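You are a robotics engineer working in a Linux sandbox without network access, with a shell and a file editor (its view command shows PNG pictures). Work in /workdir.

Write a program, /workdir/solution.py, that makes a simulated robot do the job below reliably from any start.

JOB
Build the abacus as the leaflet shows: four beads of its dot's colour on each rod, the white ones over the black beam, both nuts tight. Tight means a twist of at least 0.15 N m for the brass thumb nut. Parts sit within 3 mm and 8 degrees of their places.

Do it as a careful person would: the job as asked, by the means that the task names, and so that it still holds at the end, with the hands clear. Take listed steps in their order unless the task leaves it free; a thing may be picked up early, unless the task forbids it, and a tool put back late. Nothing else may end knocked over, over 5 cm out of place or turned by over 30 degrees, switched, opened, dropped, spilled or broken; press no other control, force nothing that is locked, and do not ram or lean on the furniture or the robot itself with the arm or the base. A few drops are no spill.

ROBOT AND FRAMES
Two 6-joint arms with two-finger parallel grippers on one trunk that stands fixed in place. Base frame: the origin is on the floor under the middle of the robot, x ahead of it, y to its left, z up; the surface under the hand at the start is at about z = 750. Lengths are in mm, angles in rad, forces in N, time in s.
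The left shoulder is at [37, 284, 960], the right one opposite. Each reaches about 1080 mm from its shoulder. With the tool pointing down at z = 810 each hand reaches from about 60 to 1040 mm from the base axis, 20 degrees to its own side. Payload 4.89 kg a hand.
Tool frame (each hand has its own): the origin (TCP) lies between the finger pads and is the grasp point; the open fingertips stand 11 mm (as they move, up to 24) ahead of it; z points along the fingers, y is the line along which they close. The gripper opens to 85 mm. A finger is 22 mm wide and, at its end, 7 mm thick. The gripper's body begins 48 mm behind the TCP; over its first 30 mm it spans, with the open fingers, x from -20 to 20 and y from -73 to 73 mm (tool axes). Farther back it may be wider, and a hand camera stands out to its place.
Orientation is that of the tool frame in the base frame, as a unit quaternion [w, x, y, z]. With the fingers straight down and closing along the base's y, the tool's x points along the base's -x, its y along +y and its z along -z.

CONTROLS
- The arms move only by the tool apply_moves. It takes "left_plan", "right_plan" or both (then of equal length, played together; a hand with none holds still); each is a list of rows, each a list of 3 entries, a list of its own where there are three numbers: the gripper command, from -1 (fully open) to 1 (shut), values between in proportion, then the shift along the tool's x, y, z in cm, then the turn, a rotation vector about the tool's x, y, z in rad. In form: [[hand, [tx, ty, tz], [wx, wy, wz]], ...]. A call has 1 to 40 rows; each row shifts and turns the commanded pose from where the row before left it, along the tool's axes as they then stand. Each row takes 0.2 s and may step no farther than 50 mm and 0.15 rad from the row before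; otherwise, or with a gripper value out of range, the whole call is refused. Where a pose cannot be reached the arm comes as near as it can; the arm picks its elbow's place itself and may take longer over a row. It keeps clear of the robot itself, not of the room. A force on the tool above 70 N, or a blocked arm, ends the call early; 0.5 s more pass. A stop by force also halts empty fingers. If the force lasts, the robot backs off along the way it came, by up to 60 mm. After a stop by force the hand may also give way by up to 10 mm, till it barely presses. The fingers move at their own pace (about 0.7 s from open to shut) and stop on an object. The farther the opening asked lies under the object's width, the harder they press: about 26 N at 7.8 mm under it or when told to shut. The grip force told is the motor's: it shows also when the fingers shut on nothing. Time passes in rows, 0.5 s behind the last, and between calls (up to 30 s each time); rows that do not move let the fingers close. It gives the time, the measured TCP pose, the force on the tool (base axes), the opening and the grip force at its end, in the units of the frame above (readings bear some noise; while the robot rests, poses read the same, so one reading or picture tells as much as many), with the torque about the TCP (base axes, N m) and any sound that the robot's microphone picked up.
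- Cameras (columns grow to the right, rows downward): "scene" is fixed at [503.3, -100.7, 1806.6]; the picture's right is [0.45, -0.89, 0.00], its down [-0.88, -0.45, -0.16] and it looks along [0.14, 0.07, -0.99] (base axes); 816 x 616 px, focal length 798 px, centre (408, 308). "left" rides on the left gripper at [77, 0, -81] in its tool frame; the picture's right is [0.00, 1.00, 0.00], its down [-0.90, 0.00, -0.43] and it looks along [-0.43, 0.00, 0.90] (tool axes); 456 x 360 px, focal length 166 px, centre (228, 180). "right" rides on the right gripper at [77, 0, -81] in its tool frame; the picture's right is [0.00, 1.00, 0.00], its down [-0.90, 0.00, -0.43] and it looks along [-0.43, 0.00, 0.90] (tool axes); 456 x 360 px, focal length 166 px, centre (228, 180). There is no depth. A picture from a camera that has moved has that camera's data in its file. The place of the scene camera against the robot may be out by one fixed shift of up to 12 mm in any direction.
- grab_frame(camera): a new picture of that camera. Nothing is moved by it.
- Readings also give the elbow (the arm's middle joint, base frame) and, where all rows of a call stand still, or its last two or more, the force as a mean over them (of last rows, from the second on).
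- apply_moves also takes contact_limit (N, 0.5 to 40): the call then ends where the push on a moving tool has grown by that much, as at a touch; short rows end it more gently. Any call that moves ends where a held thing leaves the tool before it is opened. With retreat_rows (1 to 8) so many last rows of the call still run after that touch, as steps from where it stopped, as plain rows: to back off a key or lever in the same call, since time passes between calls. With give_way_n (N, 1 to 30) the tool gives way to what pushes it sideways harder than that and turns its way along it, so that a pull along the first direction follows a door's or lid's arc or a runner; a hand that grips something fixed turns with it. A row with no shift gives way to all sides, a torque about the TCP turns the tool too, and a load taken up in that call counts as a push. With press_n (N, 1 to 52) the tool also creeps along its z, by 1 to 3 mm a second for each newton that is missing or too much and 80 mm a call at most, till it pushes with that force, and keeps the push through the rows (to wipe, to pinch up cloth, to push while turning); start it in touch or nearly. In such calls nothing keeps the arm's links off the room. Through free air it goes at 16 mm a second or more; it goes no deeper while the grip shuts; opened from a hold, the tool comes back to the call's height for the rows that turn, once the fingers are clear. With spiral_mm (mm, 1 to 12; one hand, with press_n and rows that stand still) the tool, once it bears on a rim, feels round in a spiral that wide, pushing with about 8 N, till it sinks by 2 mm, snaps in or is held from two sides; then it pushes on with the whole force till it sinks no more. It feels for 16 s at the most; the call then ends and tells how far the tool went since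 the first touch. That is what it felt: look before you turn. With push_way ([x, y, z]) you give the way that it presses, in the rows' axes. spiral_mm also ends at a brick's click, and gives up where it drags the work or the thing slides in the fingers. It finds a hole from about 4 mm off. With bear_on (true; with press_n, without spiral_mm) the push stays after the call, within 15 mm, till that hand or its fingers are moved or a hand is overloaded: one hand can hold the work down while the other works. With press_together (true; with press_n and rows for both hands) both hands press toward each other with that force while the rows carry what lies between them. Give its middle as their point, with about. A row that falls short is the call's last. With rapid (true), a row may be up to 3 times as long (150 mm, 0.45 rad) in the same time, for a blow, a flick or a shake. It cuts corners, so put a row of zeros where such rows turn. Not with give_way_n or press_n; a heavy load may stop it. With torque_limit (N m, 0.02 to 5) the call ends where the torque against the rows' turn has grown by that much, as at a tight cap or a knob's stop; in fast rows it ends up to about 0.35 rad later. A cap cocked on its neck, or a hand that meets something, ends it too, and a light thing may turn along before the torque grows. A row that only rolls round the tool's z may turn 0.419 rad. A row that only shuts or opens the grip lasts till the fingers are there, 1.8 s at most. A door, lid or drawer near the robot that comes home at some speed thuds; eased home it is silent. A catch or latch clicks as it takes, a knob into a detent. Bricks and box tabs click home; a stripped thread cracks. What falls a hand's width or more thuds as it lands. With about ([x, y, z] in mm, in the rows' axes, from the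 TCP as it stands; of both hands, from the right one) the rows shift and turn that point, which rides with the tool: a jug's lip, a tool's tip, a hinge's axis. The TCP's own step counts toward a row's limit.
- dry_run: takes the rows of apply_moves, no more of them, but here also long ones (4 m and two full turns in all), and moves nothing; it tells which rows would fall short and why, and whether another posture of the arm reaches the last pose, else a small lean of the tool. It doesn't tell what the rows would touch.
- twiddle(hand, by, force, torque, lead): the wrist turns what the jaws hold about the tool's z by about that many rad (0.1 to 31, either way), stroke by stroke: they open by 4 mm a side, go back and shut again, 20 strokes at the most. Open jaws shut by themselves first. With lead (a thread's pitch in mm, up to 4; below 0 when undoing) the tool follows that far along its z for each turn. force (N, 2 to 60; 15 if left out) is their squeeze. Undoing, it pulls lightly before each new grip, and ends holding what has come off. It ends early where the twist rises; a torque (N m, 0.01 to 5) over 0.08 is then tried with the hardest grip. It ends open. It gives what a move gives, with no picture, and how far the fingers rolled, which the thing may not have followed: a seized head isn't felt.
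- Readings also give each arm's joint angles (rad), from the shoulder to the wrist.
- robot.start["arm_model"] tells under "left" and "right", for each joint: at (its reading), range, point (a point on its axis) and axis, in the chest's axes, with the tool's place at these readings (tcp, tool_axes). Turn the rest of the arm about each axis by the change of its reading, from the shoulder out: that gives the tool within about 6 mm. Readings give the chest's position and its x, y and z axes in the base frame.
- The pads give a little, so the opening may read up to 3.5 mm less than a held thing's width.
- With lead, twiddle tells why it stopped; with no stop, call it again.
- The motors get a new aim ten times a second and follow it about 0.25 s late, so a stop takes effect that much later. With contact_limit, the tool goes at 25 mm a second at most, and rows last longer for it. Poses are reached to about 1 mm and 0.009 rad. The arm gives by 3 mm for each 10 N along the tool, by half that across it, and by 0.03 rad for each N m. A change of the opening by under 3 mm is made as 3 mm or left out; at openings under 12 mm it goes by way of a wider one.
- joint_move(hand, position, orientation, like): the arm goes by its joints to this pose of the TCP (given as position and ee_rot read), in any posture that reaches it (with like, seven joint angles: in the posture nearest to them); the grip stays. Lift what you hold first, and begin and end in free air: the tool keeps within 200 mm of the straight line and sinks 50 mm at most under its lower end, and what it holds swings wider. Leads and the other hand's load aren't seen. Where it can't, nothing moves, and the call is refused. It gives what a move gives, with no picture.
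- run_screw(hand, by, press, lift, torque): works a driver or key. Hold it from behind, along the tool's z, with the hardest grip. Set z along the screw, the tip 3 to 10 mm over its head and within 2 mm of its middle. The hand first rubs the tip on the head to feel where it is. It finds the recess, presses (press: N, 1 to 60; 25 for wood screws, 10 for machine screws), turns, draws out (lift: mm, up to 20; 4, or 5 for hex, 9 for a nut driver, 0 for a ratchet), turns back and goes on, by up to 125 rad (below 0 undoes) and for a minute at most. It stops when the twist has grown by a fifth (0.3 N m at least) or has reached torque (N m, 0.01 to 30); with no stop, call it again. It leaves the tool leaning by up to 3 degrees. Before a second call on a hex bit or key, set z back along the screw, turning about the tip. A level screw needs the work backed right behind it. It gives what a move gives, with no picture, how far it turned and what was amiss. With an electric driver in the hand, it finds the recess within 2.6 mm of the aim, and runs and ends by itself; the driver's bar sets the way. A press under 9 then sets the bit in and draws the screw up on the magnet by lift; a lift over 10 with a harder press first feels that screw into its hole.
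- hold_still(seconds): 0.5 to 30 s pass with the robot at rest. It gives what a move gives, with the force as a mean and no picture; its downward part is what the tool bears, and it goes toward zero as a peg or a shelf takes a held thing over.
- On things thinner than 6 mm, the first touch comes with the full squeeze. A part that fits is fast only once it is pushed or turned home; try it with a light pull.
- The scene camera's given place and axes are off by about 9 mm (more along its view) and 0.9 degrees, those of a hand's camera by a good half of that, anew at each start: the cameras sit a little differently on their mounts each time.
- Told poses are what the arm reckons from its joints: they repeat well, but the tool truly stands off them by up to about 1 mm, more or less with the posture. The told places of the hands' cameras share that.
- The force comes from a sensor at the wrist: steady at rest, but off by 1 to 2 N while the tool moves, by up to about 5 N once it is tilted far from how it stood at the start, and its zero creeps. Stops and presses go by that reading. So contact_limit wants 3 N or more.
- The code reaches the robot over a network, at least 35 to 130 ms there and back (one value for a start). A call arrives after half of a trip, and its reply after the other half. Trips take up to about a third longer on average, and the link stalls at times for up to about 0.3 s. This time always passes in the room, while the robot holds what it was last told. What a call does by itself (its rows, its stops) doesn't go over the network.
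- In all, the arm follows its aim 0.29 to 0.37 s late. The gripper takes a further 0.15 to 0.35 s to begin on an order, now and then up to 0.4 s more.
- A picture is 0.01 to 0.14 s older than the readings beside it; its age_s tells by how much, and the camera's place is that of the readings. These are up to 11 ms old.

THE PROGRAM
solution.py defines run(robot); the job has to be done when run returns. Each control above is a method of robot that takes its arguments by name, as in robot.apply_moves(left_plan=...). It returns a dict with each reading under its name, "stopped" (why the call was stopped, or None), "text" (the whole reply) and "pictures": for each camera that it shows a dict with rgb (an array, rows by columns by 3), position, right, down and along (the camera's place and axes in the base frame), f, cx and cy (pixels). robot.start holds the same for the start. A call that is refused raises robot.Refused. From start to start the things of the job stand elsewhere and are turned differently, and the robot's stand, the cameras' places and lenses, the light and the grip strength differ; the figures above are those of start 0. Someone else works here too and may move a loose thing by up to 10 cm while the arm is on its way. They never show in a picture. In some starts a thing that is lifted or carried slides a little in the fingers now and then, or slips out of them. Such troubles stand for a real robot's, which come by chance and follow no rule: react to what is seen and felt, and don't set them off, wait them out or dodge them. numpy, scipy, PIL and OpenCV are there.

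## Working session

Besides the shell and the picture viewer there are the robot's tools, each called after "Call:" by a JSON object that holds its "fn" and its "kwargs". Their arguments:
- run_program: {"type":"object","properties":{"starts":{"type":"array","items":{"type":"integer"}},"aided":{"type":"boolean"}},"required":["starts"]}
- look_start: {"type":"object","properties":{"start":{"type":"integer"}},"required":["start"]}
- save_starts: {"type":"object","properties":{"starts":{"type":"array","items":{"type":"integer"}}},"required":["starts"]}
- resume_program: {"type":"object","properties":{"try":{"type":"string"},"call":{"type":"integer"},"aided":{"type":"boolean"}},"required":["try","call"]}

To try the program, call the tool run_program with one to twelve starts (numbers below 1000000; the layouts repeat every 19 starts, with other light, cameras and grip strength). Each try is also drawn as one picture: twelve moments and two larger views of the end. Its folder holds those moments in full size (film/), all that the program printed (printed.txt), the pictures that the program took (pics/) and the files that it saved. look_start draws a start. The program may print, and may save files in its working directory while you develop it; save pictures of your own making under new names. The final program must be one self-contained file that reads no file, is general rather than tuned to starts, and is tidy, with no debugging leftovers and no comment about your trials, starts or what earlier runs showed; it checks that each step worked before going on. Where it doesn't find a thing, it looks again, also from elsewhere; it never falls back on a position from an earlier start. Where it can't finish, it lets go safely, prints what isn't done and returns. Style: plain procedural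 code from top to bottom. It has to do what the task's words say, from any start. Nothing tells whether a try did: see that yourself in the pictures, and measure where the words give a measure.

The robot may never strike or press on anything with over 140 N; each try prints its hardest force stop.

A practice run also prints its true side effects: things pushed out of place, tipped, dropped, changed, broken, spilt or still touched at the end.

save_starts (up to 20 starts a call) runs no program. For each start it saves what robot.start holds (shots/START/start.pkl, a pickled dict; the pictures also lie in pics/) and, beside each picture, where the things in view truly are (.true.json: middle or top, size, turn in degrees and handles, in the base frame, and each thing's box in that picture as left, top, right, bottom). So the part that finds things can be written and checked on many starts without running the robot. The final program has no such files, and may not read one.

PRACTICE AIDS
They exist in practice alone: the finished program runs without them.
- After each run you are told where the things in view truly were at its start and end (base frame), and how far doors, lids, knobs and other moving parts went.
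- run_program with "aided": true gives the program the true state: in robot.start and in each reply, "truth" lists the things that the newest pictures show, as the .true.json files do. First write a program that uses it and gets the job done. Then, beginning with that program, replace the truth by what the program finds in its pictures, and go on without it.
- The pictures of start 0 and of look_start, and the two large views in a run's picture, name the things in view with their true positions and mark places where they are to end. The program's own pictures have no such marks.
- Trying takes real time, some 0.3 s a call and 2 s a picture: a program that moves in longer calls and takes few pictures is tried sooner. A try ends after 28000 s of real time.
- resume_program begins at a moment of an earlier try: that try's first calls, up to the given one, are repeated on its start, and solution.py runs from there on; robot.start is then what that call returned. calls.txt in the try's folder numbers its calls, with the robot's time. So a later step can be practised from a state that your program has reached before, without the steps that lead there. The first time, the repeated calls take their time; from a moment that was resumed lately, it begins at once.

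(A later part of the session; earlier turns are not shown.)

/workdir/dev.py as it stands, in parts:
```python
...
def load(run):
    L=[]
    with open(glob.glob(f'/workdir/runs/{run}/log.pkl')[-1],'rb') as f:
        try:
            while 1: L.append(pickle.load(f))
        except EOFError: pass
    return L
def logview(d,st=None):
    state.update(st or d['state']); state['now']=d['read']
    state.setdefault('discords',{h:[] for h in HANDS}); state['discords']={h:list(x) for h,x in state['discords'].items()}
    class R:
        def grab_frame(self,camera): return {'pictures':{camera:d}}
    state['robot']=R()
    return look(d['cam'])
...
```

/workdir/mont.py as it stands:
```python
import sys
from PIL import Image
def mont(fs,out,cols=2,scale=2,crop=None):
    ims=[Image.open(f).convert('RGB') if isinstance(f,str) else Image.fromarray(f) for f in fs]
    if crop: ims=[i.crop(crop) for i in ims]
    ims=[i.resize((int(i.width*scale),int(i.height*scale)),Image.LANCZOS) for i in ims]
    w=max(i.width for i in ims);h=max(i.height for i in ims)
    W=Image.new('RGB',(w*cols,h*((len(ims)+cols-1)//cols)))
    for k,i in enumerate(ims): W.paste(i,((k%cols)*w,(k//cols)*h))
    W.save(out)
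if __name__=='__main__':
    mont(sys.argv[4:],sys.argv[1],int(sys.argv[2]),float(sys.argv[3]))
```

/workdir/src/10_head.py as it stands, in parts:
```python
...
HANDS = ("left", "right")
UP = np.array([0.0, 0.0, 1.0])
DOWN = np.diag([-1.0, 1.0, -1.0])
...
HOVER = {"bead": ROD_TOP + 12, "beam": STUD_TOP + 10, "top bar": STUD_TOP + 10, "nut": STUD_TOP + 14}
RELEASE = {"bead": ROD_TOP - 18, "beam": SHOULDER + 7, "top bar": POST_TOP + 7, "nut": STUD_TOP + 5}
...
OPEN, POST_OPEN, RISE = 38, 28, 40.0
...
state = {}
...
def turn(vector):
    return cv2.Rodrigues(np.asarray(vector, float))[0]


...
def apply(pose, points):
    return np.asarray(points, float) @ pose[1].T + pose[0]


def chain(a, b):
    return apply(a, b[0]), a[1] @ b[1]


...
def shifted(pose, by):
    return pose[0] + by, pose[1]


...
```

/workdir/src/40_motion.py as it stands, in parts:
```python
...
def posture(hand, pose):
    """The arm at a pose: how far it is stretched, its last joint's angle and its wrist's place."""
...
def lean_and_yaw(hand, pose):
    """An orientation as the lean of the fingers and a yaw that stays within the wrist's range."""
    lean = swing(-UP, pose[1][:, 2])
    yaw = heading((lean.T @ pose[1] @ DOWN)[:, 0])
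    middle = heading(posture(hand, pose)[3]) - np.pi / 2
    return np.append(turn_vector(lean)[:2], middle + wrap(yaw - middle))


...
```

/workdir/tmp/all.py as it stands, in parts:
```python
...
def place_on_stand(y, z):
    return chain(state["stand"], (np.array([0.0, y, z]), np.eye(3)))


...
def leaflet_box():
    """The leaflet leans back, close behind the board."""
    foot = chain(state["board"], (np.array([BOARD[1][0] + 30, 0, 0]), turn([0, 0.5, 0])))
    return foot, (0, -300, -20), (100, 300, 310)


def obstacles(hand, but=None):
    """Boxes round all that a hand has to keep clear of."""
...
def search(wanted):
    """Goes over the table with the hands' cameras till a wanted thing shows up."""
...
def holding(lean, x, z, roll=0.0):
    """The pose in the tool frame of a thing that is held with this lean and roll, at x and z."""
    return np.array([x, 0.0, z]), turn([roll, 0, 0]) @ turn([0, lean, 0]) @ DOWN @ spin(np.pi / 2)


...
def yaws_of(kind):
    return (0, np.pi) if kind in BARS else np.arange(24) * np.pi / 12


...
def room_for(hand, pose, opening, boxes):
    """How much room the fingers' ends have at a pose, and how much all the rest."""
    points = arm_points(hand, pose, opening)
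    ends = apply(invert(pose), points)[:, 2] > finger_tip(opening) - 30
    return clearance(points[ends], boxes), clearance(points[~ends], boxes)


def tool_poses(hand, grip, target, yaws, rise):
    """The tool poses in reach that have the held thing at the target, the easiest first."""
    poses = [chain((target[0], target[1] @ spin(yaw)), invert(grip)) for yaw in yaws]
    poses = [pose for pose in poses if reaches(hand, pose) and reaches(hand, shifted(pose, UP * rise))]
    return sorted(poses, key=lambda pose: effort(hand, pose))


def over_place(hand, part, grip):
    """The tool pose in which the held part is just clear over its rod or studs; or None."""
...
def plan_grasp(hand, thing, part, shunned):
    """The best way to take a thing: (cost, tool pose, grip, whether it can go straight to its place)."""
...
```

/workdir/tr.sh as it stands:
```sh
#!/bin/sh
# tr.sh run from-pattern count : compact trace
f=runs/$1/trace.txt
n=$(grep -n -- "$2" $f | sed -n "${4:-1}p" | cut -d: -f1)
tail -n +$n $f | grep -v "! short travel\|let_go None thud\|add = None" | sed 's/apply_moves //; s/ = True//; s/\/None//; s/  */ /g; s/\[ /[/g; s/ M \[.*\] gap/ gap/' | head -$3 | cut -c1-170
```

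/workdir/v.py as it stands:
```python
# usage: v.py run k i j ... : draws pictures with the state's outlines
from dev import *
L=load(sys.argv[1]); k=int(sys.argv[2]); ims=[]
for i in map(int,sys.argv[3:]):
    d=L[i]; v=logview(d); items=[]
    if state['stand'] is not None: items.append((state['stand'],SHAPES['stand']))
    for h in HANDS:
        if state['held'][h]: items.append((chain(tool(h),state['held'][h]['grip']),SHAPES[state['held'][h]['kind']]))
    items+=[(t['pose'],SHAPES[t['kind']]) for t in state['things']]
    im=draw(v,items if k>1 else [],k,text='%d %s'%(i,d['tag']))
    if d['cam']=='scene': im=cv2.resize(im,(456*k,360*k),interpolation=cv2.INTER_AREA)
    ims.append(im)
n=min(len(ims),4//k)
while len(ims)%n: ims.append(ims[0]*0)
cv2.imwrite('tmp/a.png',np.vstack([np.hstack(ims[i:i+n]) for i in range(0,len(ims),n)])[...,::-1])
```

```bash
cd /workdir && ./tr.sh 012_start11 "add> ('nut" 30 1; echo ====; ./tr.sh 012_start15 "add> ('nut" 24 1; cat > t16.py <<'E'
from dev import *
def snaps(run):
    L=[]
    with open(f'runs/{run}/snaps.pkl','rb') as f:
        try:
            while 1: L.append(pickle.load(f))
        except EOFError: pass
    return L
if __name__=='__main__':
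  L=load('012_start1'); d=L[108]; logview(d)
  print(state['stand'][0], [ (t['kind'],t['pose'][0]) for t in state['things']])
  part=('nut',88.0,146.0)
  th=[t for t in state['things'] if t['kind']=='nut' and t['sure']>1][0]
  for h in HANDS:
    r=plan_grasp(h,th,part,[]); print(h,r[0],r[3], over_place(h,part,holding(0,0,18)) is not None)
  for pose in tool_poses('left', holding(0,0,18), place_on_stand(88, HOVER['nut']), yaws_of('nut'), 15)[:5]:
    print(np.degrees(lean_and_yaw('left',pose)), room_for('left', shifted(pose, UP * (RELEASE['nut'] - HOVER['nut'])), OPEN, obstacles('left')), posture('left',pose)[:2])
  print(posture('left',(place_on_stand(88,HOVER['nut']+18+15)[0],DOWN))[:2], posture('left',(th['pose'][0]+UP*58,DOWN))[:2])
E
python3 t16.py; python3 - <<'E'
import json
for s in (11,15):
  for t in json.load(open(f'/workdir/shots/{s}/pics/000_scene.true.json'))['things']:
    if 'nut' in t['name']: print(s,t)
E
```

```text
 770 c474 p95 add> ('nut', -88.0, 146.0)
 770 c474 p95 take> nut@[659.9 106.7 769. ] t0 s0.97 ('nut', -88.0, 146.0)
 774 c477 p96 track_stand [771.3 79.71 776.99] 0.0463 sh 0.81
 774 c477 p96 remeasure nut@[660. 105.5 769. ] t0 s0.97 last 0.57
 777 c479 p97 remeasure nut@[660.4 106. 769.1] t0 s0.97 last 0.51
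 791 c485 p97 take = left left [-0.29 0. 16.4 ] lean -0.2 roll 0.0 gap 24.5 R[0. 0. 0.]
 791 c486 p98 measure_grip left [0.27 0.32 16.78] lean -0.5 roll 0.0 gap 24.5 sh 0.69
 791 c486 p98 lay_down> left
 800 c490 p98 lay_down = None 
 800 c490 p98 take> nut@[677.8 -129.3 769.8] t0 s2.00 ('nut', -88.0, 146.0)
 804 c493 p99 track_stand [770.66 80.65 777.08] 0.0454 sh 0.76
 804 c493 p99 remeasure nut@[677.6 -129.5 769. ] t0 s2.00 last 0.44
 806 c495 p100 remeasure nut@[677.8 -129.1 769. ] t0 s2.00 last 0.43
 819 c500 p100 take = left left [0.37 0. 16.31] lean -0.1 roll 0.0 gap 24.5 R[-0. 0. 0.]
 819 c501 p101 measure_grip left [0.43 0.1 16.31] lean -0.3 roll -0.0 gap 24.5 sh 0.72
 819 c501 p101 lay_down> left
 826 c505 p101 lay_down = None 
 826 c505 p101 take> nut@[679.2 -48.9 769. ] t0 s2.00 ('nut', -88.0, 146.0)
 830 c508 p102 track_stand [770.79 80.32 777.09] 0.0464 sh 0.81
 830 c508 p102 remeasure nut@[679. -48.9 769. ] t0 s2.00 last 0.48
 833 c510 p103 remeasure nut@[679.2 -49. 769. ] t0 s2.00 last 0.48
 848 c517 p103 take = left left [0.41 0. 16.9 ] lean 0.4 roll 0.0 gap 24.5 R[-0. -0. -0.]
 848 c518 p104 measure_grip left [0.38 0.06 16.8 ] lean 0.4 roll -0.0 gap 24.5 sh 0.78
 848 c518 p104 lay_down> left
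 850 c520 p104 ! feel_down stopped in row 14 (left hand): touch None [678.4, -50.0, 785.7] F [-0.3, 0.5, 0.6] gap 24.5 
 856 c522 p104 lay_down = None 
 856 c522 p104 take> nut@[678.4 -129.6 769.8] t0 s2.00 ('nut', -88.0, 146.0)
 860 c525 p105 track_stand [770.83 80.53 777.08] 0.0467 sh 0.78
 860 c525 p105 remeasure nut@[678.2 -129.5 769. ] t0 s2.00 last 0.42
 863 c527 p106 remeasure nut@[678.2 -129.8 769. ] t0 s2.00 last 0.45
====
 792 c452 p92 add> ('nut', -88.0, 146.0)
 792 c452 p92 take> nut@[720.7 -161.2 769. ] t0 s1.09 ('nut', -88.0, 146.0)
 796 c455 p93 track_stand [811.28 -19.93 777.05] 0.0055 sh 0.77
 796 c455 p93 remeasure nut@[720.8 -160.9 769. ] t0 s1.09 last 0.42
 798 c457 p94 remeasure nut@[720.8 -161. 769. ] t0 s1.09 last 0.34
 810 c463 p94 take = right right [-0.29 0. 16.72] lean -0.1 roll 0.0 gap 24.3 R[0. 0. 30.]
 810 c463 p94 screw_on> right ('nut', -88.0, 146.0)
 813 c465 p95 measure_grip right [-0.33 -0.25 16.63] lean -0.3 roll -0.0 gap 24.3 sh 0.78
 813 c465 p95 track_stand [811.07 -20.33 777.04] 0.0061 sh 0.79
 813 c465 p95 hold_post> left 88.00
 820 c468 p96 track_stand [811.26 -21.7 776.95] 0.0081 sh 0.75
 829 c474 p96 hold_post = [-22.5 38.97 10. ] 
 829 c474 p96 start_nut> right ('nut', -88.0, 146.0)
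 830 c476 p97 measure_grip right [-0.32 -0.28 16.61] lean -0.4 roll -0.1 gap 24.3 sh 0.79
 830 c476 p97 track_stand [810.95 -20.17 777. ] 0.0092 sh 0.69
 834 c479 p97 line_up = None err [0.23 0.28 0.32]
 834 c480 p97 ! feel_down stopped in row 7 (right hand): touch None [811.8, -107.5, 947.9] F [-0.7, -0.7, 0.5] gap 24.3 
 836 c481 p97 ! g None None [812.0, -108.2, 945.3] F [-1.2, -2.0, 5.4] gap 24.3 
 840 c481 p97 start_nut 
 840 c482 p97 ! twiddle g None None [812.2, -108.1, 944.6] F [-0.7, -0.5, 0.3] gap 37.6 12.008
 892 c483 p97 ! twiddle g None None [812.6, -108.5, 943.0] F [-1.0, -0.9, 0.5] gap 37.6 12.008
 945 c484 p97 ! twiddle g None None [812.8, -108.2, 941.8] F [-0.6, -0.5, 0.1] gap 37.6 12.008
 998 c485 p97 ! twiddle g the twist at the wrist rose to the torque asked for None [812.7, -108.3, 941.7] F [-0.4, -1.2, 0.2] gap 37.6 0.314
 1022 c490 p97 screw_on 
[ 816.13 -100.68  777.  ] [('bead', array([985.79, 317.87, 758.  ])), ('nut', array([939.25, 298.34, 759.99])), ('bead', array([904.95, 341.88, 758.  ])), ('bead', array([985.14, 364.06, 758.01])), ('nut', array([ 678.16, -110.05,  769.4 ]))]
left 4.76155757910111 False True
right 4.016193565562304 False False
[-0.    0.   -4.48] (np.float64(8.90000000000035), np.float64(20.340917310742537)) (np.float64(802.2278369874169), np.float64(-0.2846830769307008))
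[-0.    0.   10.52] (np.float64(8.900000000000345), np.float64(-5.156370304551288)) (np.float64(802.2278369874169), np.float64(-0.5464824647298502))
[ -0.     0.   -19.48] (np.float64(8.900000000000349), np.float64(18.975183373548873)) (np.float64(802.2278369874169), np.float64(-0.022883689131551387))
[-0.    0.   25.52] (np.float64(8.90000000000037), np.float64(-2.4163677101136862)) (np.float64(802.2278369874169), np.float64(-0.8082818525289994))
[ -0.     0.   -34.48] (np.float64(8.900000000000347), np.float64(17.66524639137955)) (np.float64(802.2278369874169), np.float64(0.23891569866759818))
(np.float64(806.7679272095552), np.float64(-0.3629030126147836)) (np.float64(711.4239048682892), np.float64(-0.5436971409842692))
```

```bash
cd /workdir && python3 - <<'E'
import json
for s in (15,):
  for t in json.load(open(f'/workdir/shots/{s}/pics/000_scene.true.json'))['things']:
    if 'bead' not in str(t): print(s,str(t)[:250])
E
python3 v.py 012_start15 2 99 108 109 113; ls runs/012_start15 runs/012_start15/film
```

```text
15 {'name': 'black abacus beam', 'centre': [770.0, -205.0, 772.0], 'size': [208.0, 24.0, 12.0], 'yaw': 0.0, 'tilt': 0, 'foot_top_z': [766.0, 778.0], 'box': [391, 150, 498, 216]}
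runs/012_start15:
calls.txt
film
film.png
log.pkl
pics
printed.txt
snaps.pkl
solution.py
trace.txt

runs/012_start15/film:
00_0s.png
01_57s.png
02_114s.png
03_237s.png
04_378s.png
05_636s.png
06_785s.png
07_1084s.png
08_1108s.png
09_1260s.png
10_1368s.png
11_1498s.png
```

View /workdir/tmp/a.png

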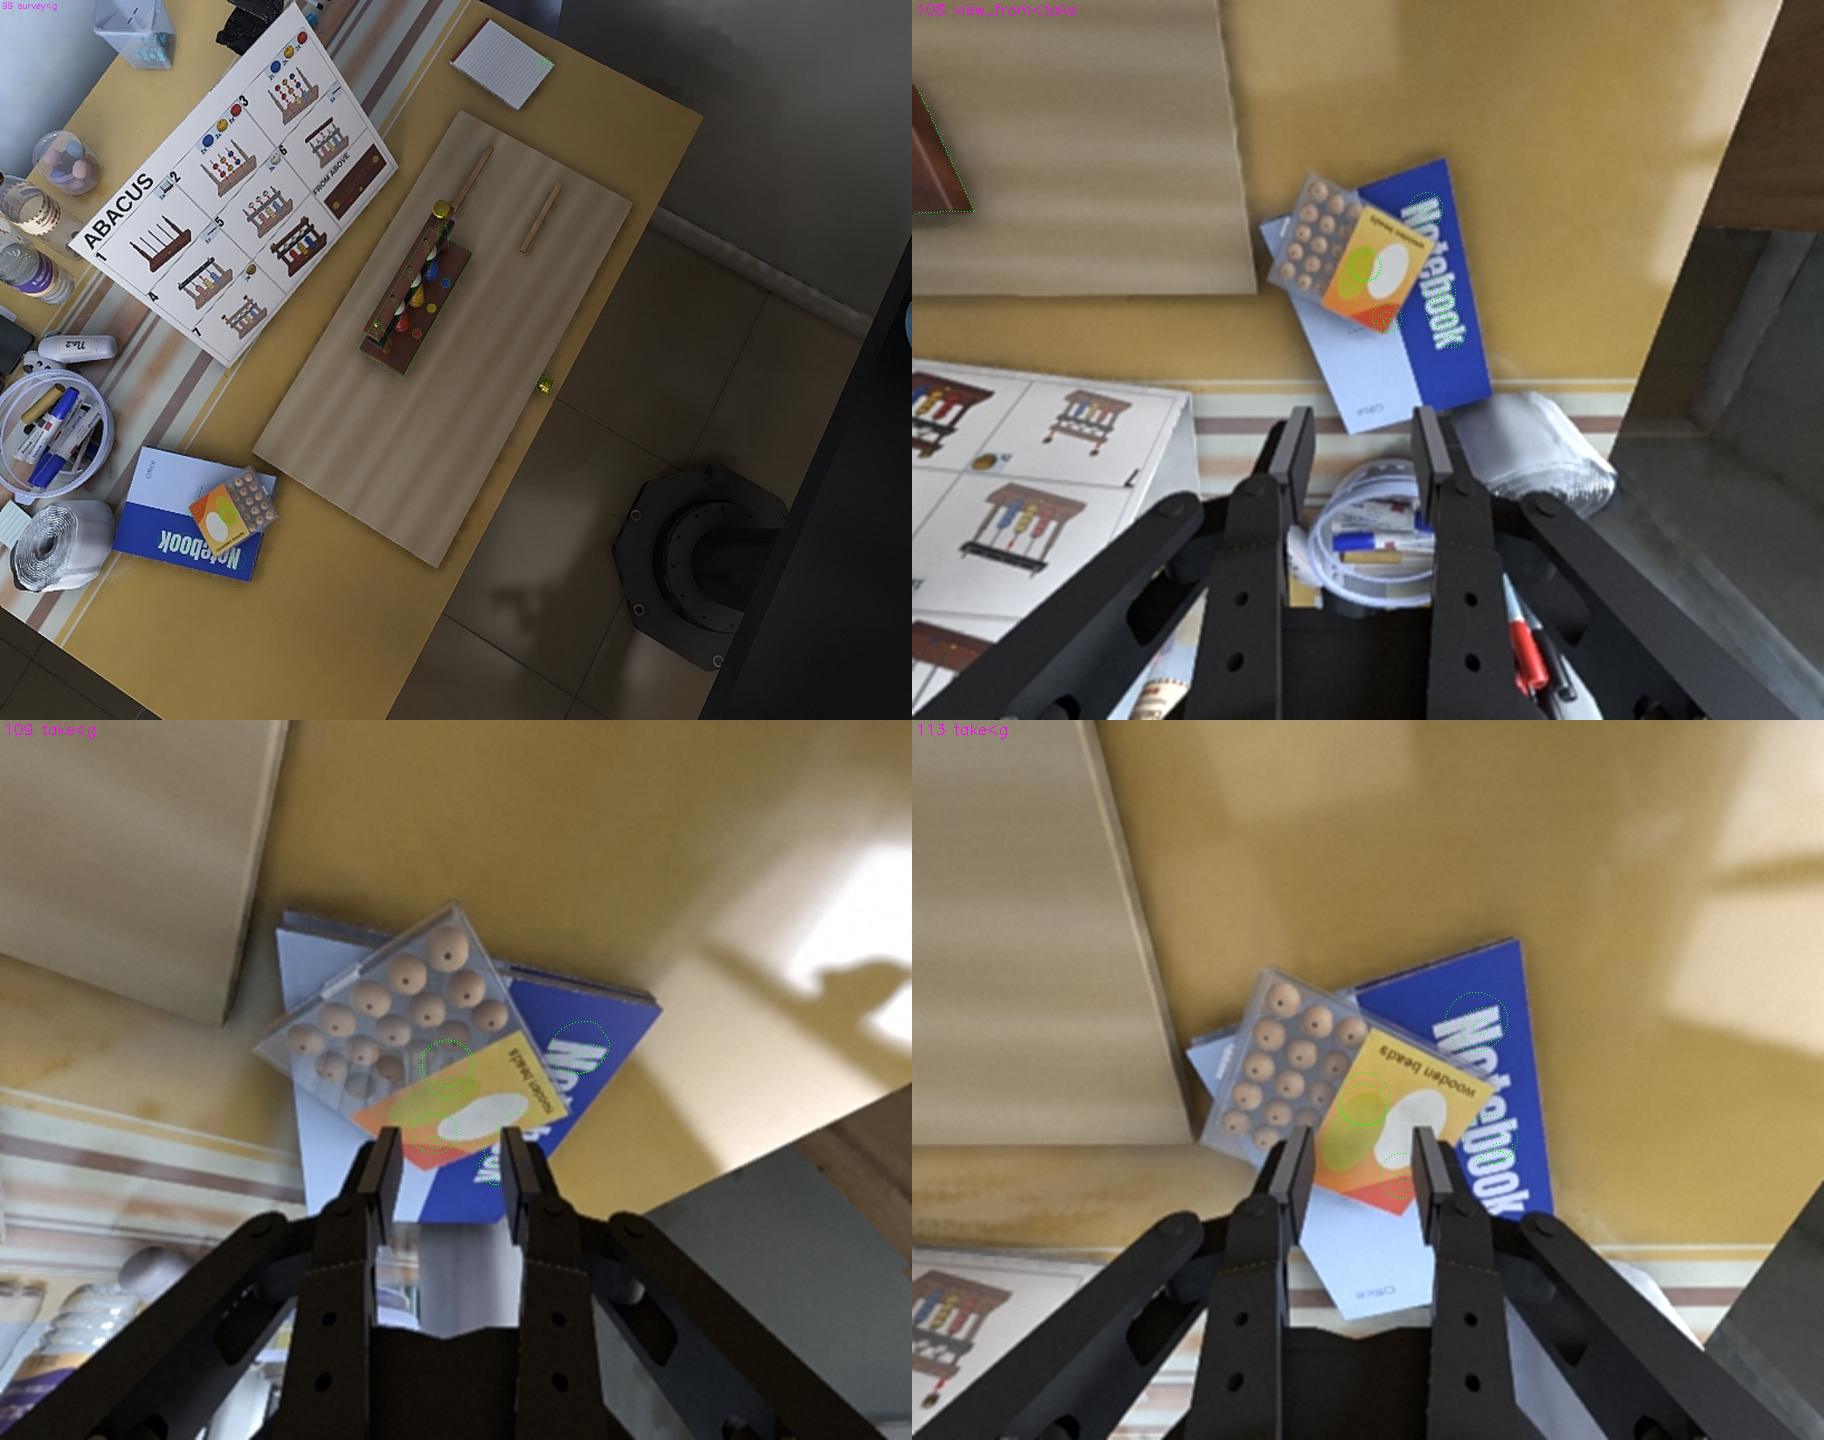

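```bash
cd /workdir && grep -H "left the tool\|thud" runs/01[12]_*/trace.txt | grep -v "let_go None" | sed 's/runs\///; s/\/trace.txt//; s/  */ /g; s/ F \[.*gap/ gap/' | cut -c1-220; echo; ./tr.sh 012_start2 "add> ('top bar" 48
```

```text
011_start9: 659 c389 p80 ! apply_moves rise stopped in row 6 (right hand): the held thing left the tool; the commanded pose is now the measured one None [871.4, -106.3, 826.6] gap 0.0 
012_start2: 147 c89 p26 ! apply_moves travel stopped in row 7 (left hand): the held thing left the tool thud [823.1, 156.2, 996.8] gap 0.0 
012_start7: 1122 c577 p115 ! apply_moves feel_down stopped in row 1 (right hand): the held thing left the tool None [579.0, -211.4, 830.1] gap 0.0 
012_start7: 1169 c610 p121 ! apply_moves feel_down stopped in row 6 (right hand): the held thing left the tool None [580.5, -211.5, 813.2] gap 0.0 
012_start7: 1284 c675 p140 ! apply_moves rise stopped in row 5 (right hand): the held thing left the tool None [581.2, -250.5, 827.0] gap 0.0 
012_start9: 82 c48 p18 ! apply_moves rise stopped in row 5 (left hand): the held thing left the tool None [744.1, 275.2, 827.6] gap 0.0 
012_start9: 113 c63 p21 ! apply_moves travel stopped in row 5 (left hand): the held thing left the tool thud [694.9, 375.3, 934.4] gap 0.0 

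 727 c435 p92 add> ('top bar', 0.0, 130.0)
 727 c435 p92 take> top bar@[901.6 -415. 768.9] t23 s0.88 ('top bar', 0.0, 130.0)
 737 c439 p93 remeasure top bar@[902. -413.2 765.3] t12 s0.88 last 0.50
 742 c441 p94 remeasure = False top bar@[902. -413.2 765.3] t12 s0.88 last 0.34
 742 c441 p94 take = None 
 747 c443 p95 track_stand [843.63 -50. 777.01] -0.0537 sh 0.73
 747 c443 p95 survey = None to0.89 nu1.03 nu1.02 nu0.47 wh0.13 wh0.26
 747 c443 p95 take> top bar@[901.6 -415.1 768.6] t23 s0.89 ('top bar', 0.0, 130.0)
 758 c446 p96 remeasure top bar@[901.7 -413.2 765.4] t12 s0.89 last 0.52
 763 c448 p97 remeasure = False top bar@[901.7 -413.2 765.4] t12 s0.89 last 0.42
 763 c448 p97 take = None 
 768 c450 p98 track_stand [843.63 -49.99 777.01] -0.0532 sh 0.72
 768 c450 p98 survey = None to0.89 nu1.03 nu1.01 re0.29 nu0.48 wh0.07 wh0.13 wh0.29
 768 c450 p98 take> top bar@[901.6 -415.1 768.1] t20 s0.89 ('top bar', 0.0, 130.0)
 779 c453 p99 remeasure top bar@[901.9 -413.4 765.8] t13 s0.89 last 0.53
 784 c455 p100 remeasure = False top bar@[901.9 -413.4 765.8] t13 s0.89 last 0.42
 784 c455 p100 take = None 
 789 c457 p101 track_stand [843.64 -49.98 777.01] -0.0539 sh 0.72
 789 c457 p101 survey = None to0.88 nu1.04 nu1.03 nu0.49 wh0.15 wh0.21
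 789 c458 p102 track_stand [843.62 -49.99 777.01] -0.0536 sh 0.72
 789 c458 p102 survey = None to0.89 nu1.04 nu1.02 nu0.46 wh0.52 wh0.10 wh0.17 wh0.24
 789 c458 p102 search> 
 853 c475 p110 search = None 
 853 c475 p110 take> top bar@[915.5 -371.8 768.9] t11 s0.75 ('top bar', 0.0, 130.0)
 860 c478 p111 remeasure = False top bar@[915.5 -371.8 768.9] t11 s0.75 last 0.44
 860 c478 p111 take = None 
 866 c480 p112 track_stand [843.62 -50. 777. ] -0.0539 sh 0.72
 866 c480 p112 survey = None to0.89 nu1.04 nu1.02 nu0.49 wh0.13 wh0.22
 866 c481 p113 track_stand [843.64 -49.98 777.01] -0.0533 sh 0.72
 866 c481 p113 survey = None to0.88 nu1.05 nu1.03 nu0.49 wh0.15 wh0.23
 866 c481 p113 take> top bar@[901.7 -415.2 768.2] t23 s0.88 ('top bar', 0.0, 130.0)
 884 c484 p114 remeasure top bar@[901.7 -413.2 766.1] t12 s0.88 last 0.52
 890 c486 p115 remeasure = False top bar@[901.7 -413.2 766.1] t12 s0.88 last 0.41
 890 c486 p115 take = None 
 896 c488 p116 track_stand [843.64 -50. 777.02] -0.0536 sh 0.72
 896 c488 p116 survey = None to0.88 nu1.04 nu1.02 re0.29 nu0.47 bl0.07 wh0.08 wh0.12 wh0.22
 896 c489 p117 track_stand [843.63 -49.99 777.01] -0.0536 sh 0.72
 896 c489 p117 survey = None to0.88 nu1.04 nu1.01 nu0.45 wh0.15 wh0.24
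 896 c489 p117 search> 
 928 c497 p121 search = None 
 928 c497 p121 take> top bar@[873.7 -47.6 769.7] t15 s0.89 ('top bar', 0.0, 130.0)
 942 c501 p122 track_stand [844.08 -50.21 776.95] -0.0532 sh 0.73
 942 c501 p122 remeasure = False top bar@[873.7 -47.6 769.7] t15 s0.89 last 0.00
 942 c501 p122 take = None 
 946 c503 p123 track_stand [843.61 -49.96 777.01] -0.0540 sh 0.72
 946 c503 p123 survey = None to0.90 nu1.04 nu1.04 nu0.47 wh0.08 wh0.12 wh0.21
 946 c504 p124 track_stand [843.63 -49.98 777.01] -0.0540 sh 0.72
 946 c504 p124 survey = None to0.87 nu1.04 nu1.01 nu0.48 wh0.10 wh0.13 wh0.24
```

```bash
cd /workdir && python3 v.py 012_start2 2 93 94 97 122; ./tr.sh 012_start7 "add> ('nut" 50 2 | grep -v track_stand | tail -42
```

```text
 1006 c503 p102 remeasure nut@[525. -210.7 761.1] t15 s1.12 last 0.54
 1022 c509 p102 take = right right [-7.34 0. 17.42] lean -15.8 roll 0.0 gap 24.8 R[1. 1. 0.]
 1022 c510 p103 measure_grip right [-7.23 0.36 17.47] lean -15.4 roll 0.0 gap 24.8 sh 0.60
 1022 c510 p103 lay_down> right
 1030 c514 p103 lay_down = None 
 1030 c514 p103 take> nut@[580.6 -210.5 770. ] t0 s2.00 ('nut', 88.0, 146.0)
 1034 c517 p104 remeasure nut@[580.2 -211.2 769. ] t0 s2.00 last 0.45
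 1036 c519 p105 remeasure nut@[580.4 -210.3 769. ] t0 s2.00 last 0.35
 1046 c524 p105 take = right right [0.37 0. 16.99] lean 0.2 roll 0.0 gap 24.5 R[0. 0. 0.]
 1046 c525 p106 measure_grip right [0.12 0.06 16.72] lean 0.0 roll -0.0 gap 24.5 sh 0.79
 1046 c525 p106 lay_down> right
 1054 c529 p106 lay_down = None 
 1054 c529 p106 take> nut@[580.5 -210.9 769.8] t0 s2.00 ('nut', 88.0, 146.0)
 1057 c532 p107 remeasure nut@[580.9 -211.4 769. ] t0 s2.00 last 0.43
 1060 c534 p108 remeasure nut@[580.8 -210.6 769. ] t0 s2.00 last 0.39
 1073 c542 p108 take = right right [0.43 0. 16.84] lean -0.3 roll 0.0 gap 24.5 R[0. 0. 0.]
 1073 c543 p109 measure_grip right [0.27 0.16 16.71] lean -0.2 roll -0.0 gap 24.5 sh 0.76
 1073 c543 p109 lay_down> right
 1080 c547 p109 lay_down = None 
 1080 c547 p109 take> nut@[580.1 -209.9 770.2] t0 s2.00 ('nut', 88.0, 146.0)
 1084 c550 p110 remeasure nut@[580. -210.5 769. ] t0 s2.00 last 0.45
 1086 c552 p111 remeasure nut@[580. -210. 769.] t0 s2.00 last 0.35
 1097 c558 p111 take = right right [1.02 0. 18.12] lean -0.2 roll 0.0 gap 24.1 R[-0. 0. 0.]
 1097 c559 p112 measure_grip right [1.21 0.13 18.26] lean -0.1 roll -0.0 gap 24.1 sh 0.77
 1097 c559 p112 lay_down> right
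 1104 c563 p112 lay_down = None 
 1104 c563 p112 take> nut@[580.3 -210.5 769.7] t0 s2.00 ('nut', 88.0, 146.0)
 1108 c566 p113 remeasure nut@[580. -211.2 769. ] t0 s2.00 last 0.46
 1110 c568 p114 remeasure nut@[580.1 -210.8 769. ] t0 s2.00 last 0.35
 1121 c574 p114 take = right right [-0.81 0. 18.3 ] lean 0.2 roll 0.0 gap 24.1 R[-0. 0. 0.]
 1121 c575 p115 measure_grip right [-0.98 0.15 18.22] lean 0.3 roll -0.0 gap 24.1 sh 0.75
 1121 c575 p115 lay_down> right
 1122 c577 p115 ! feel_down stopped in row 1 (right hand): the held thing left the tool None [579.0, -211.4, 830.1] F [-0.5, -0.2, 0.1] gap 0.0 
 1126 c579 p115 lay_down = None 
 1126 c579 p115 take> nut@[580.2 -211.2 810.5] t0 s2.00 ('nut', 88.0, 146.0)
 1129 c582 p116 remeasure nut@[582.3 -208.6 769. ] t0 s2.00 last 0.46
 1132 c584 p117 remeasure nut@[582. -207.7 769. ] t0 s2.00 last 0.39
 1144 c591 p117 take = right right [-0. 0. 17.31] lean 0.2 roll 0.0 gap 24.5 R[0. -0. 0.]
 1144 c592 p118 measure_grip right [-0.04 0.36 17.32] lean 0.4 roll -0.0 gap 24.5 sh 0.77
 1144 c592 p118 lay_down> right
 1151 c596 p118 lay_down = None 
 1151 c596 p118 take> nut@[580.6 -211.1 769.8] t0 s2.00 ('nut', 88.0, 146.0)
```

View /workdir/tmp/a.png

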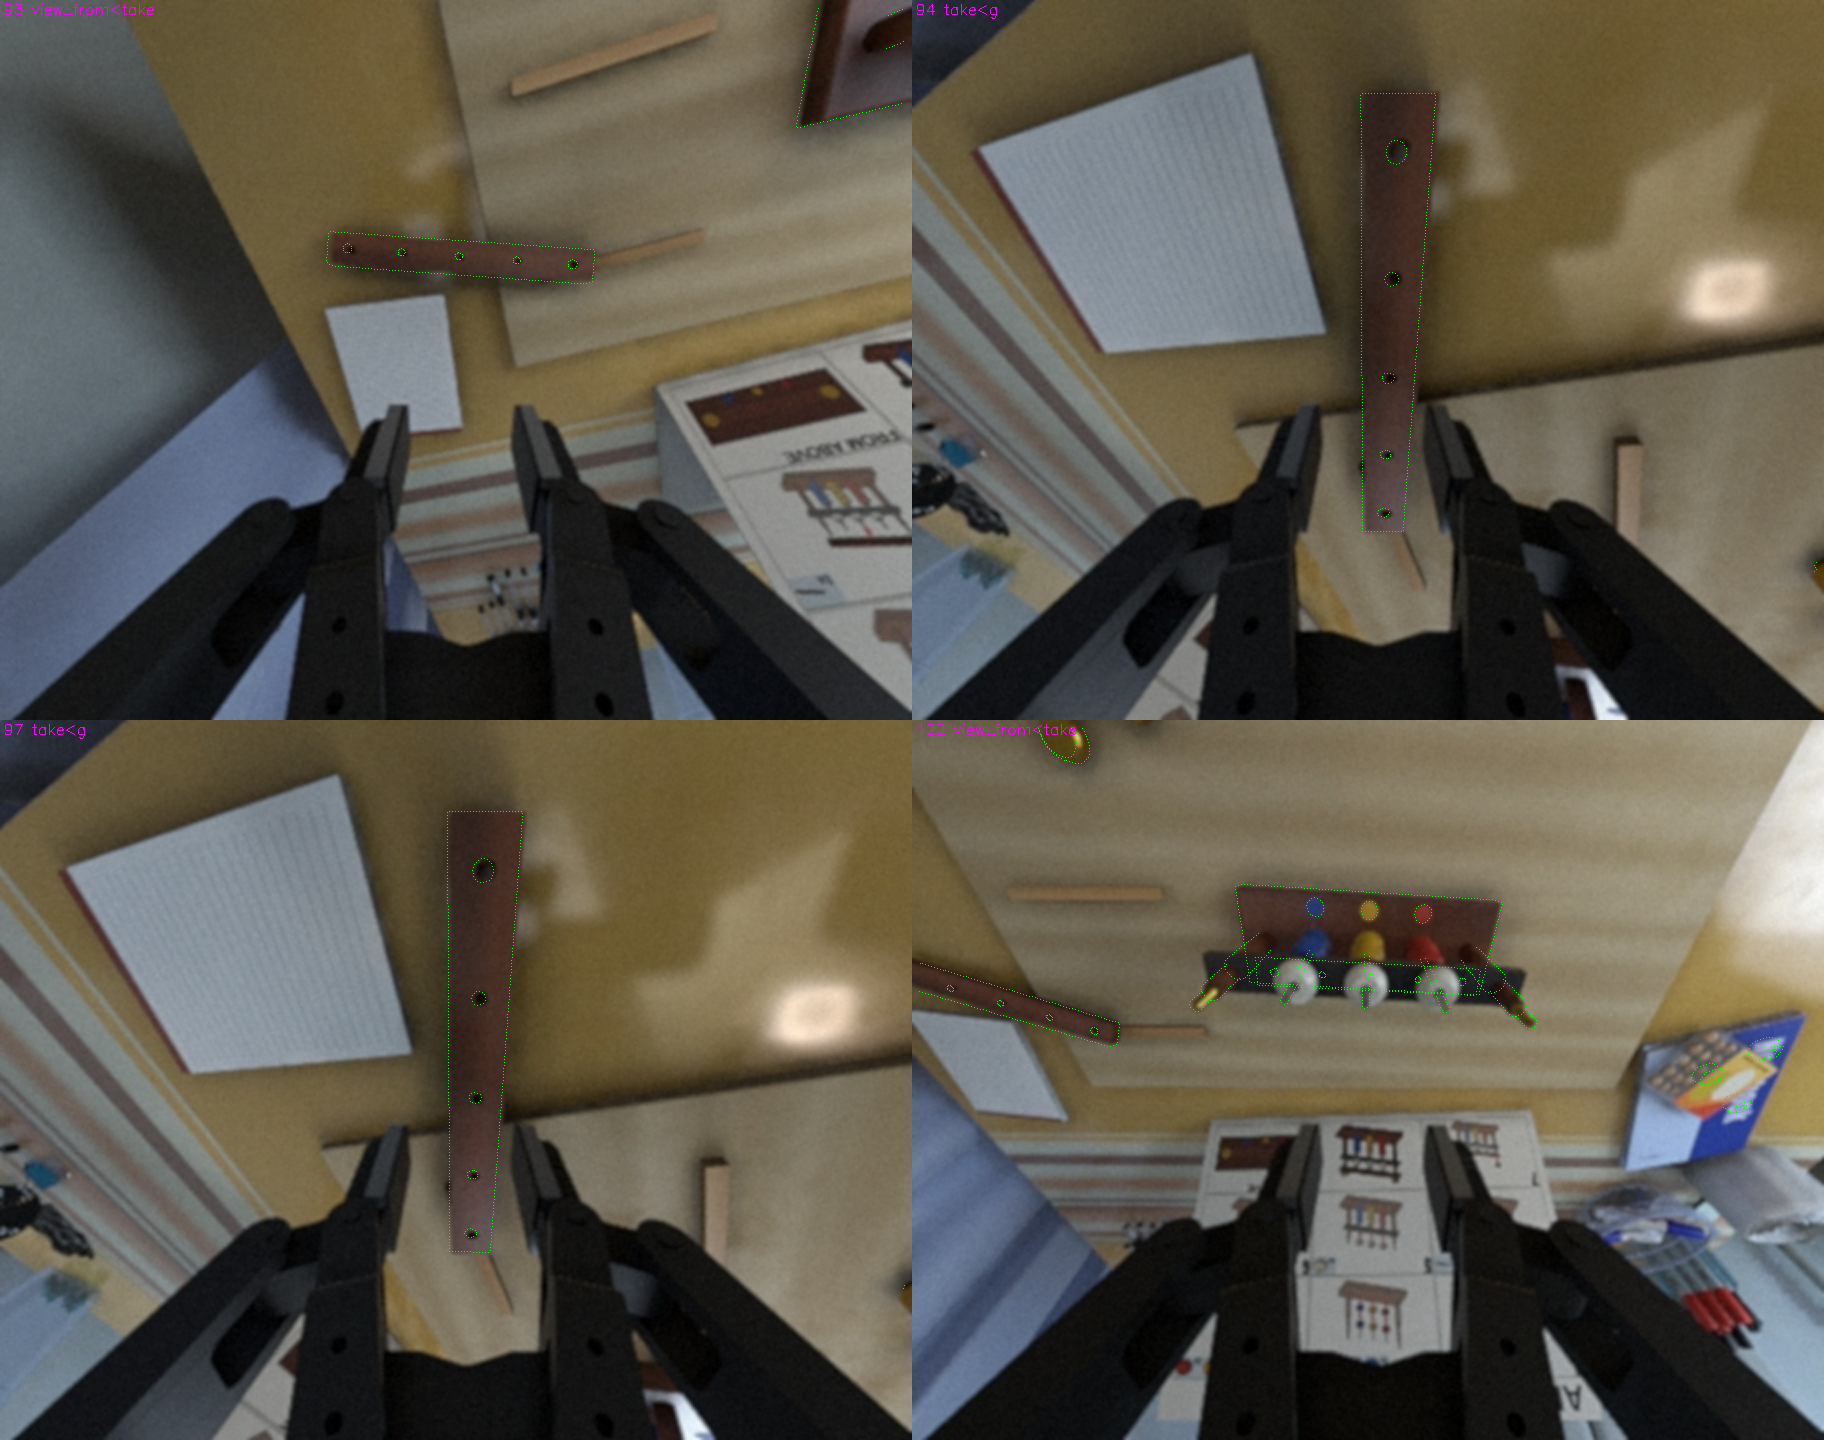

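```bash
cd /workdir && grep -H "! short" runs/01[12]_*/trace.txt | grep -v "short travel" | sed 's/runs\///; s/\/trace.txt//; s/  */ /g' | cut -c1-200 | head -20; echo; grep -h "! short travel" runs/012_*/trace.txt | python3 -c "
import sys,re,numpy as np
R=[]
for l in sys.stdin:
    m=re.search(r'(left|right) \[(.*?)\] goal \[(.*?)\] \[(.*?)\] stretch (\S+) roll (\S+)',l)
    v=np.array(m.group(2).split(),float); R.append((np.linalg.norm(v),m.group(1),v,m.group(3),m.group(4),m.group(5),m.group(6)))
R.sort(key=lambda r:-r[0]); print(len(R), np.percentile([r[0] for r in R],[50,90,99]))
for r in R[:8]: print(r)
"; python3 - <<'E'
import pickle
s=pickle.load(open('/workdir/shots/0/start.pkl','rb'))
print(s['arm_model']['right']['range'])
E
```

```text
012_start5: 632 c374 p78 ! short feel_down right [ 1.78 -0.02 5.01] goal [942.12 15.92 787.41] [ 18. -17.64 -134.7 ] stretch 785 roll 2.66 [-0.4, 0.3, 1.5]
012_start5: 635 c375 p78 ! short rise right [-0.99 -0.3 -6.44] goal [943.99 16.1 826.87] [ 18.04 -18.01 -134.65] stretch 787 roll 2.66 [0.0, -0.5, 0.8]

93 [3.02623528 4.06297398 6.66315512]
(np.float64(7.768403954481255), 'right', array([ 0.7 , -1.5 , -7.59]), ' 300. -430. 1050.', ' 0.  0. -0.', '347', '-0.63')
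(np.float64(6.5670465203164206), 'right', array([-1.6 ,  1.5 , -6.19]), ' 300. -430. 1050.', ' 0.  0. -0.', '347', '-0.63')
(np.float64(4.535956348996317), 'left', array([-0.98,  1.88, -4.01]), '783.08 115.22 836.94', '-38.97 -22.5  -60.  ', '554', '0.85')
(np.float64(4.4372175966477005), 'left', array([-1.  , -3.4 , -2.67]), ' 300.  430. 1050.', '0. 0. 0.', '346', '0.63')
(np.float64(4.343339728826194), 'left', array([-1.39, -0.35, -4.1 ]), '940.59  84.35 953.9 ', '  0. -30.   0.', '749', '-0.22')
(np.float64(4.300709243834091), 'right', array([ 1.6 , -2.4 , -3.19]), ' 300. -430. 1050.', ' 0.  0. -0.', '347', '-0.63')
(np.float64(4.282522621072771), 'left', array([ 1.2,  2.7, -3.1]), ' 300.  430. 1050.', '0. 0. 0.', '347', '0.63')
(np.float64(4.25222294805905), 'right', array([ 1.37, -1.74,  3.63]), '918.23 -38.86 972.28', ' -5.18 -19.32 -15.  ', '799', '0.56')
[[-2.96706, 2.96706], [-1.65806, 1.95477], [0.0, 0.0], [0.03491, 2.86234], [-1.15192, 4.76475], [-2.96706, 2.96706], [-3.05433, 3.05433]]
```

```bash
cd /workdir && ./tr.sh 012_start5 "add> ('top bar" 16; python3 - <<'E'
from dev import *
L=load('012_start5')
for i in (77,78,79): print(L[i]['tag'],L[i]['read']['right_joint angles'],L[i]['read']['right_position'])
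E
grep -n "^37[2-6]" runs/012_start5/calls.txt | cut -c1-200
```

```text
 713 c421 p86 add> ('top bar', 0.0, 130.0)
 713 c421 p86 take> top bar@[893.9 -439.6 770. ] t1 s0.96 ('top bar', 0.0, 130.0)
 722 c425 p87 remeasure top bar@[895.8 -438. 765.1] t1 s0.96 last 0.81
 725 c427 p88 remeasure top bar@[895.8 -438.1 765.4] t1 s0.96 last 0.80
 736 c433 p88 take = right right [-0.77 0. 18.59] lean -0.1 roll 0.0 gap 24.1 R[1. 0. 12.]
 746 c437 p90 measure_grip right [-0.82 0.18 19.14] lean -0.3 roll 0.4 gap 24.1 sh 0.84
 746 c437 p90 track_stand [820.73 -78.17 776.88] -0.0168 sh 0.67
 750 c440 p90 line_up = None err [-0.11 0.18 0.41]
 760 c446 p91 track_stand [820.59 -78.07 777. ] -0.0111 sh 0.79
 760 c446 p91 sits sh 0.84 [-0.33 -0.26 0.07]
 760 c446 p91 add> ('nut', -88.0, 146.0)
 760 c446 p91 take> nut@[752.8 -181. 769. ] t0 s1.14 ('nut', -88.0, 146.0)
 763 c449 p92 track_stand [820.55 -77.84 777.13] -0.0128 sh 0.83
 763 c449 p92 remeasure nut@[754.3 -180.2 769. ] t0 s1.14 last 0.53
 766 c451 p93 remeasure nut@[754.2 -180.2 769. ] t0 s1.14 last 0.40
 776 c456 p93 take = right right [-0.06 0. 16.92] lean 8.2 roll 0.0 gap 24.8 R[0. -8. -0.]
view_from<take [0.37, 1.152, 0.0, 0.354, 1.829, 1.7, 0.344] [909.2, 18.8, 962.8]
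take<g [0.271, 1.246, 0.0, 0.55, 2.183, 1.36, 2.672] [942.8, 15.9, 827.3]
view_from<take [0.518, 0.874, 0.0, 0.808, 1.831, 1.658, 0.518] [742.6, 99.8, 966.1]
372:372 630.6 s apply_moves
373:373 631.6 s apply_moves
374:374 635.1 s apply_moves
375:375 636.5 s apply_moves
376:376 638.0 s apply_moves
```

```bash
cd /workdir && ./tr.sh 012_start5 "c36[0-9] " 22; python3 v.py 012_start5 2 77 78; python3 - <<'E'
from dev import *
import pickle
L=load('012_start5'); logview(L[78])
s=pickle.load(open('/workdir/shots/5/start.pkl','rb')); m=s['arm_model']['right']
q=L[78]['read']['right_joint angles']
T=(np.zeros(3),np.eye(3))
for k in range(7):
    p=np.array(m['point'][k]);a=np.array(m['axis'][k]); print(k,apply(T,p)+s['chest position'],T[1]@a)
    R=turn(a*(q[k]-m['at'][k])); T=chain(T,(p-R@p,R))
print(state['stand'][0],leaflet_box()[0][0], L[78]['read']['right_elbow'])
E
```

```text
 617 c364 p76 track_stand [820.42 -78.27 776.97] -0.0097 sh 0.77
 617 c364 p76 sits sh 0.80 [-0.18 -0.58 0.23]
 617 c364 p76 add> ('bead', 0.0, 100.0) white
 617 c364 p76 take> bead/white@[944.3 18.1 767. ] t0 s0.91 ('bead', 0.0, 100.0)
 620 c367 p77 remeasure bead/white@[943.7 17.8 767. ] t0 s0.91 last 0.62
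 627 c369 p78 remeasure bead/white@[943.6 17.7 767. ] t0 s0.91 last 0.80
 632 c374 p78 ! short feel_down right [1.78 -0.02 5.01] goal [942.12 15.92 787.41] [18. -17.64 -134.7 ] stretch 785 roll 2.66 [-0.4, 0.3, 1.5]
 635 c375 p78 ! short rise right [-0.99 -0.3 -6.44] goal [943.99 16.1 826.87] [18.04 -18.01 -134.65] stretch 787 roll 2.66 [0.0, -0.5, 0.8]
 636 c375 p78 take = None 
 636 c375 p78 take> bead/white@[740.5 98.1 767. ] t0 s0.96 ('bead', 0.0, 100.0)
 644 c378 p79 track_stand [820.85 -77.99 776.97] -0.0115 sh 0.80
 644 c378 p79 remeasure bead/white@[741.8 97.9 767. ] t0 s0.96 last 0.68
 646 c380 p80 remeasure bead/white@[742.2 97.8 767. ] t0 s0.96 last 0.71
 658 c388 p80 take = right right [-0.13 0. 17.1 ] lean 0.0 roll 0.0 gap 25.9 R[-0. -0. 0.]
 662 c390 p81 measure_grip right [-0.15 -0.02 17.09] lean 0.3 roll 0.0 gap 25.9 sh 0.75
 662 c390 p81 track_stand [820.65 -77.93 776.94] -0.0115 sh 0.83
 664 c392 p81 line_up = None err [0.23 0.11 0.4 ]
 672 c398 p82 track_stand [820.56 -78.05 776.95] -0.0110 sh 0.79
 672 c398 p82 sits sh 0.74 [-0.07 0.34 -0.02]
 672 c398 p82 add> ('bead', 45.0, 100.0) white
 672 c398 p82 take> bead/white@[943.6 17.7 767. ] t0 s0.91 ('bead', 45.0, 100.0)
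 683 c402 p83 remeasure bead/white@[944.1 18.3 767. ] t0 s0.91 last 0.60
0 [  59.8 -420.1  960. ] [0. 0. 1.]
1 [  22.85 -287.18  960.  ] [-0.27  0.96  0.  ]
2 [  22.85 -287.18  960.  ] [0. 0. 0.]
3 [ 445.98 -305.54 1095.59] [-0.27  0.96 -0.  ]
4 [ 814.17 -203.28 1008.03] [ 0.27 -0.96 -0.  ]
5 [ 780.17  -80.9  1008.03] [-0.89 -0.25 -0.38]
6 [899.3  -26.12 955.18] [ 0.3   0.3  -0.91]
[820.42 -78.27 776.97] [ 994.18 -119.79  758.96] [446.1, -305.9, 1096.1]
```

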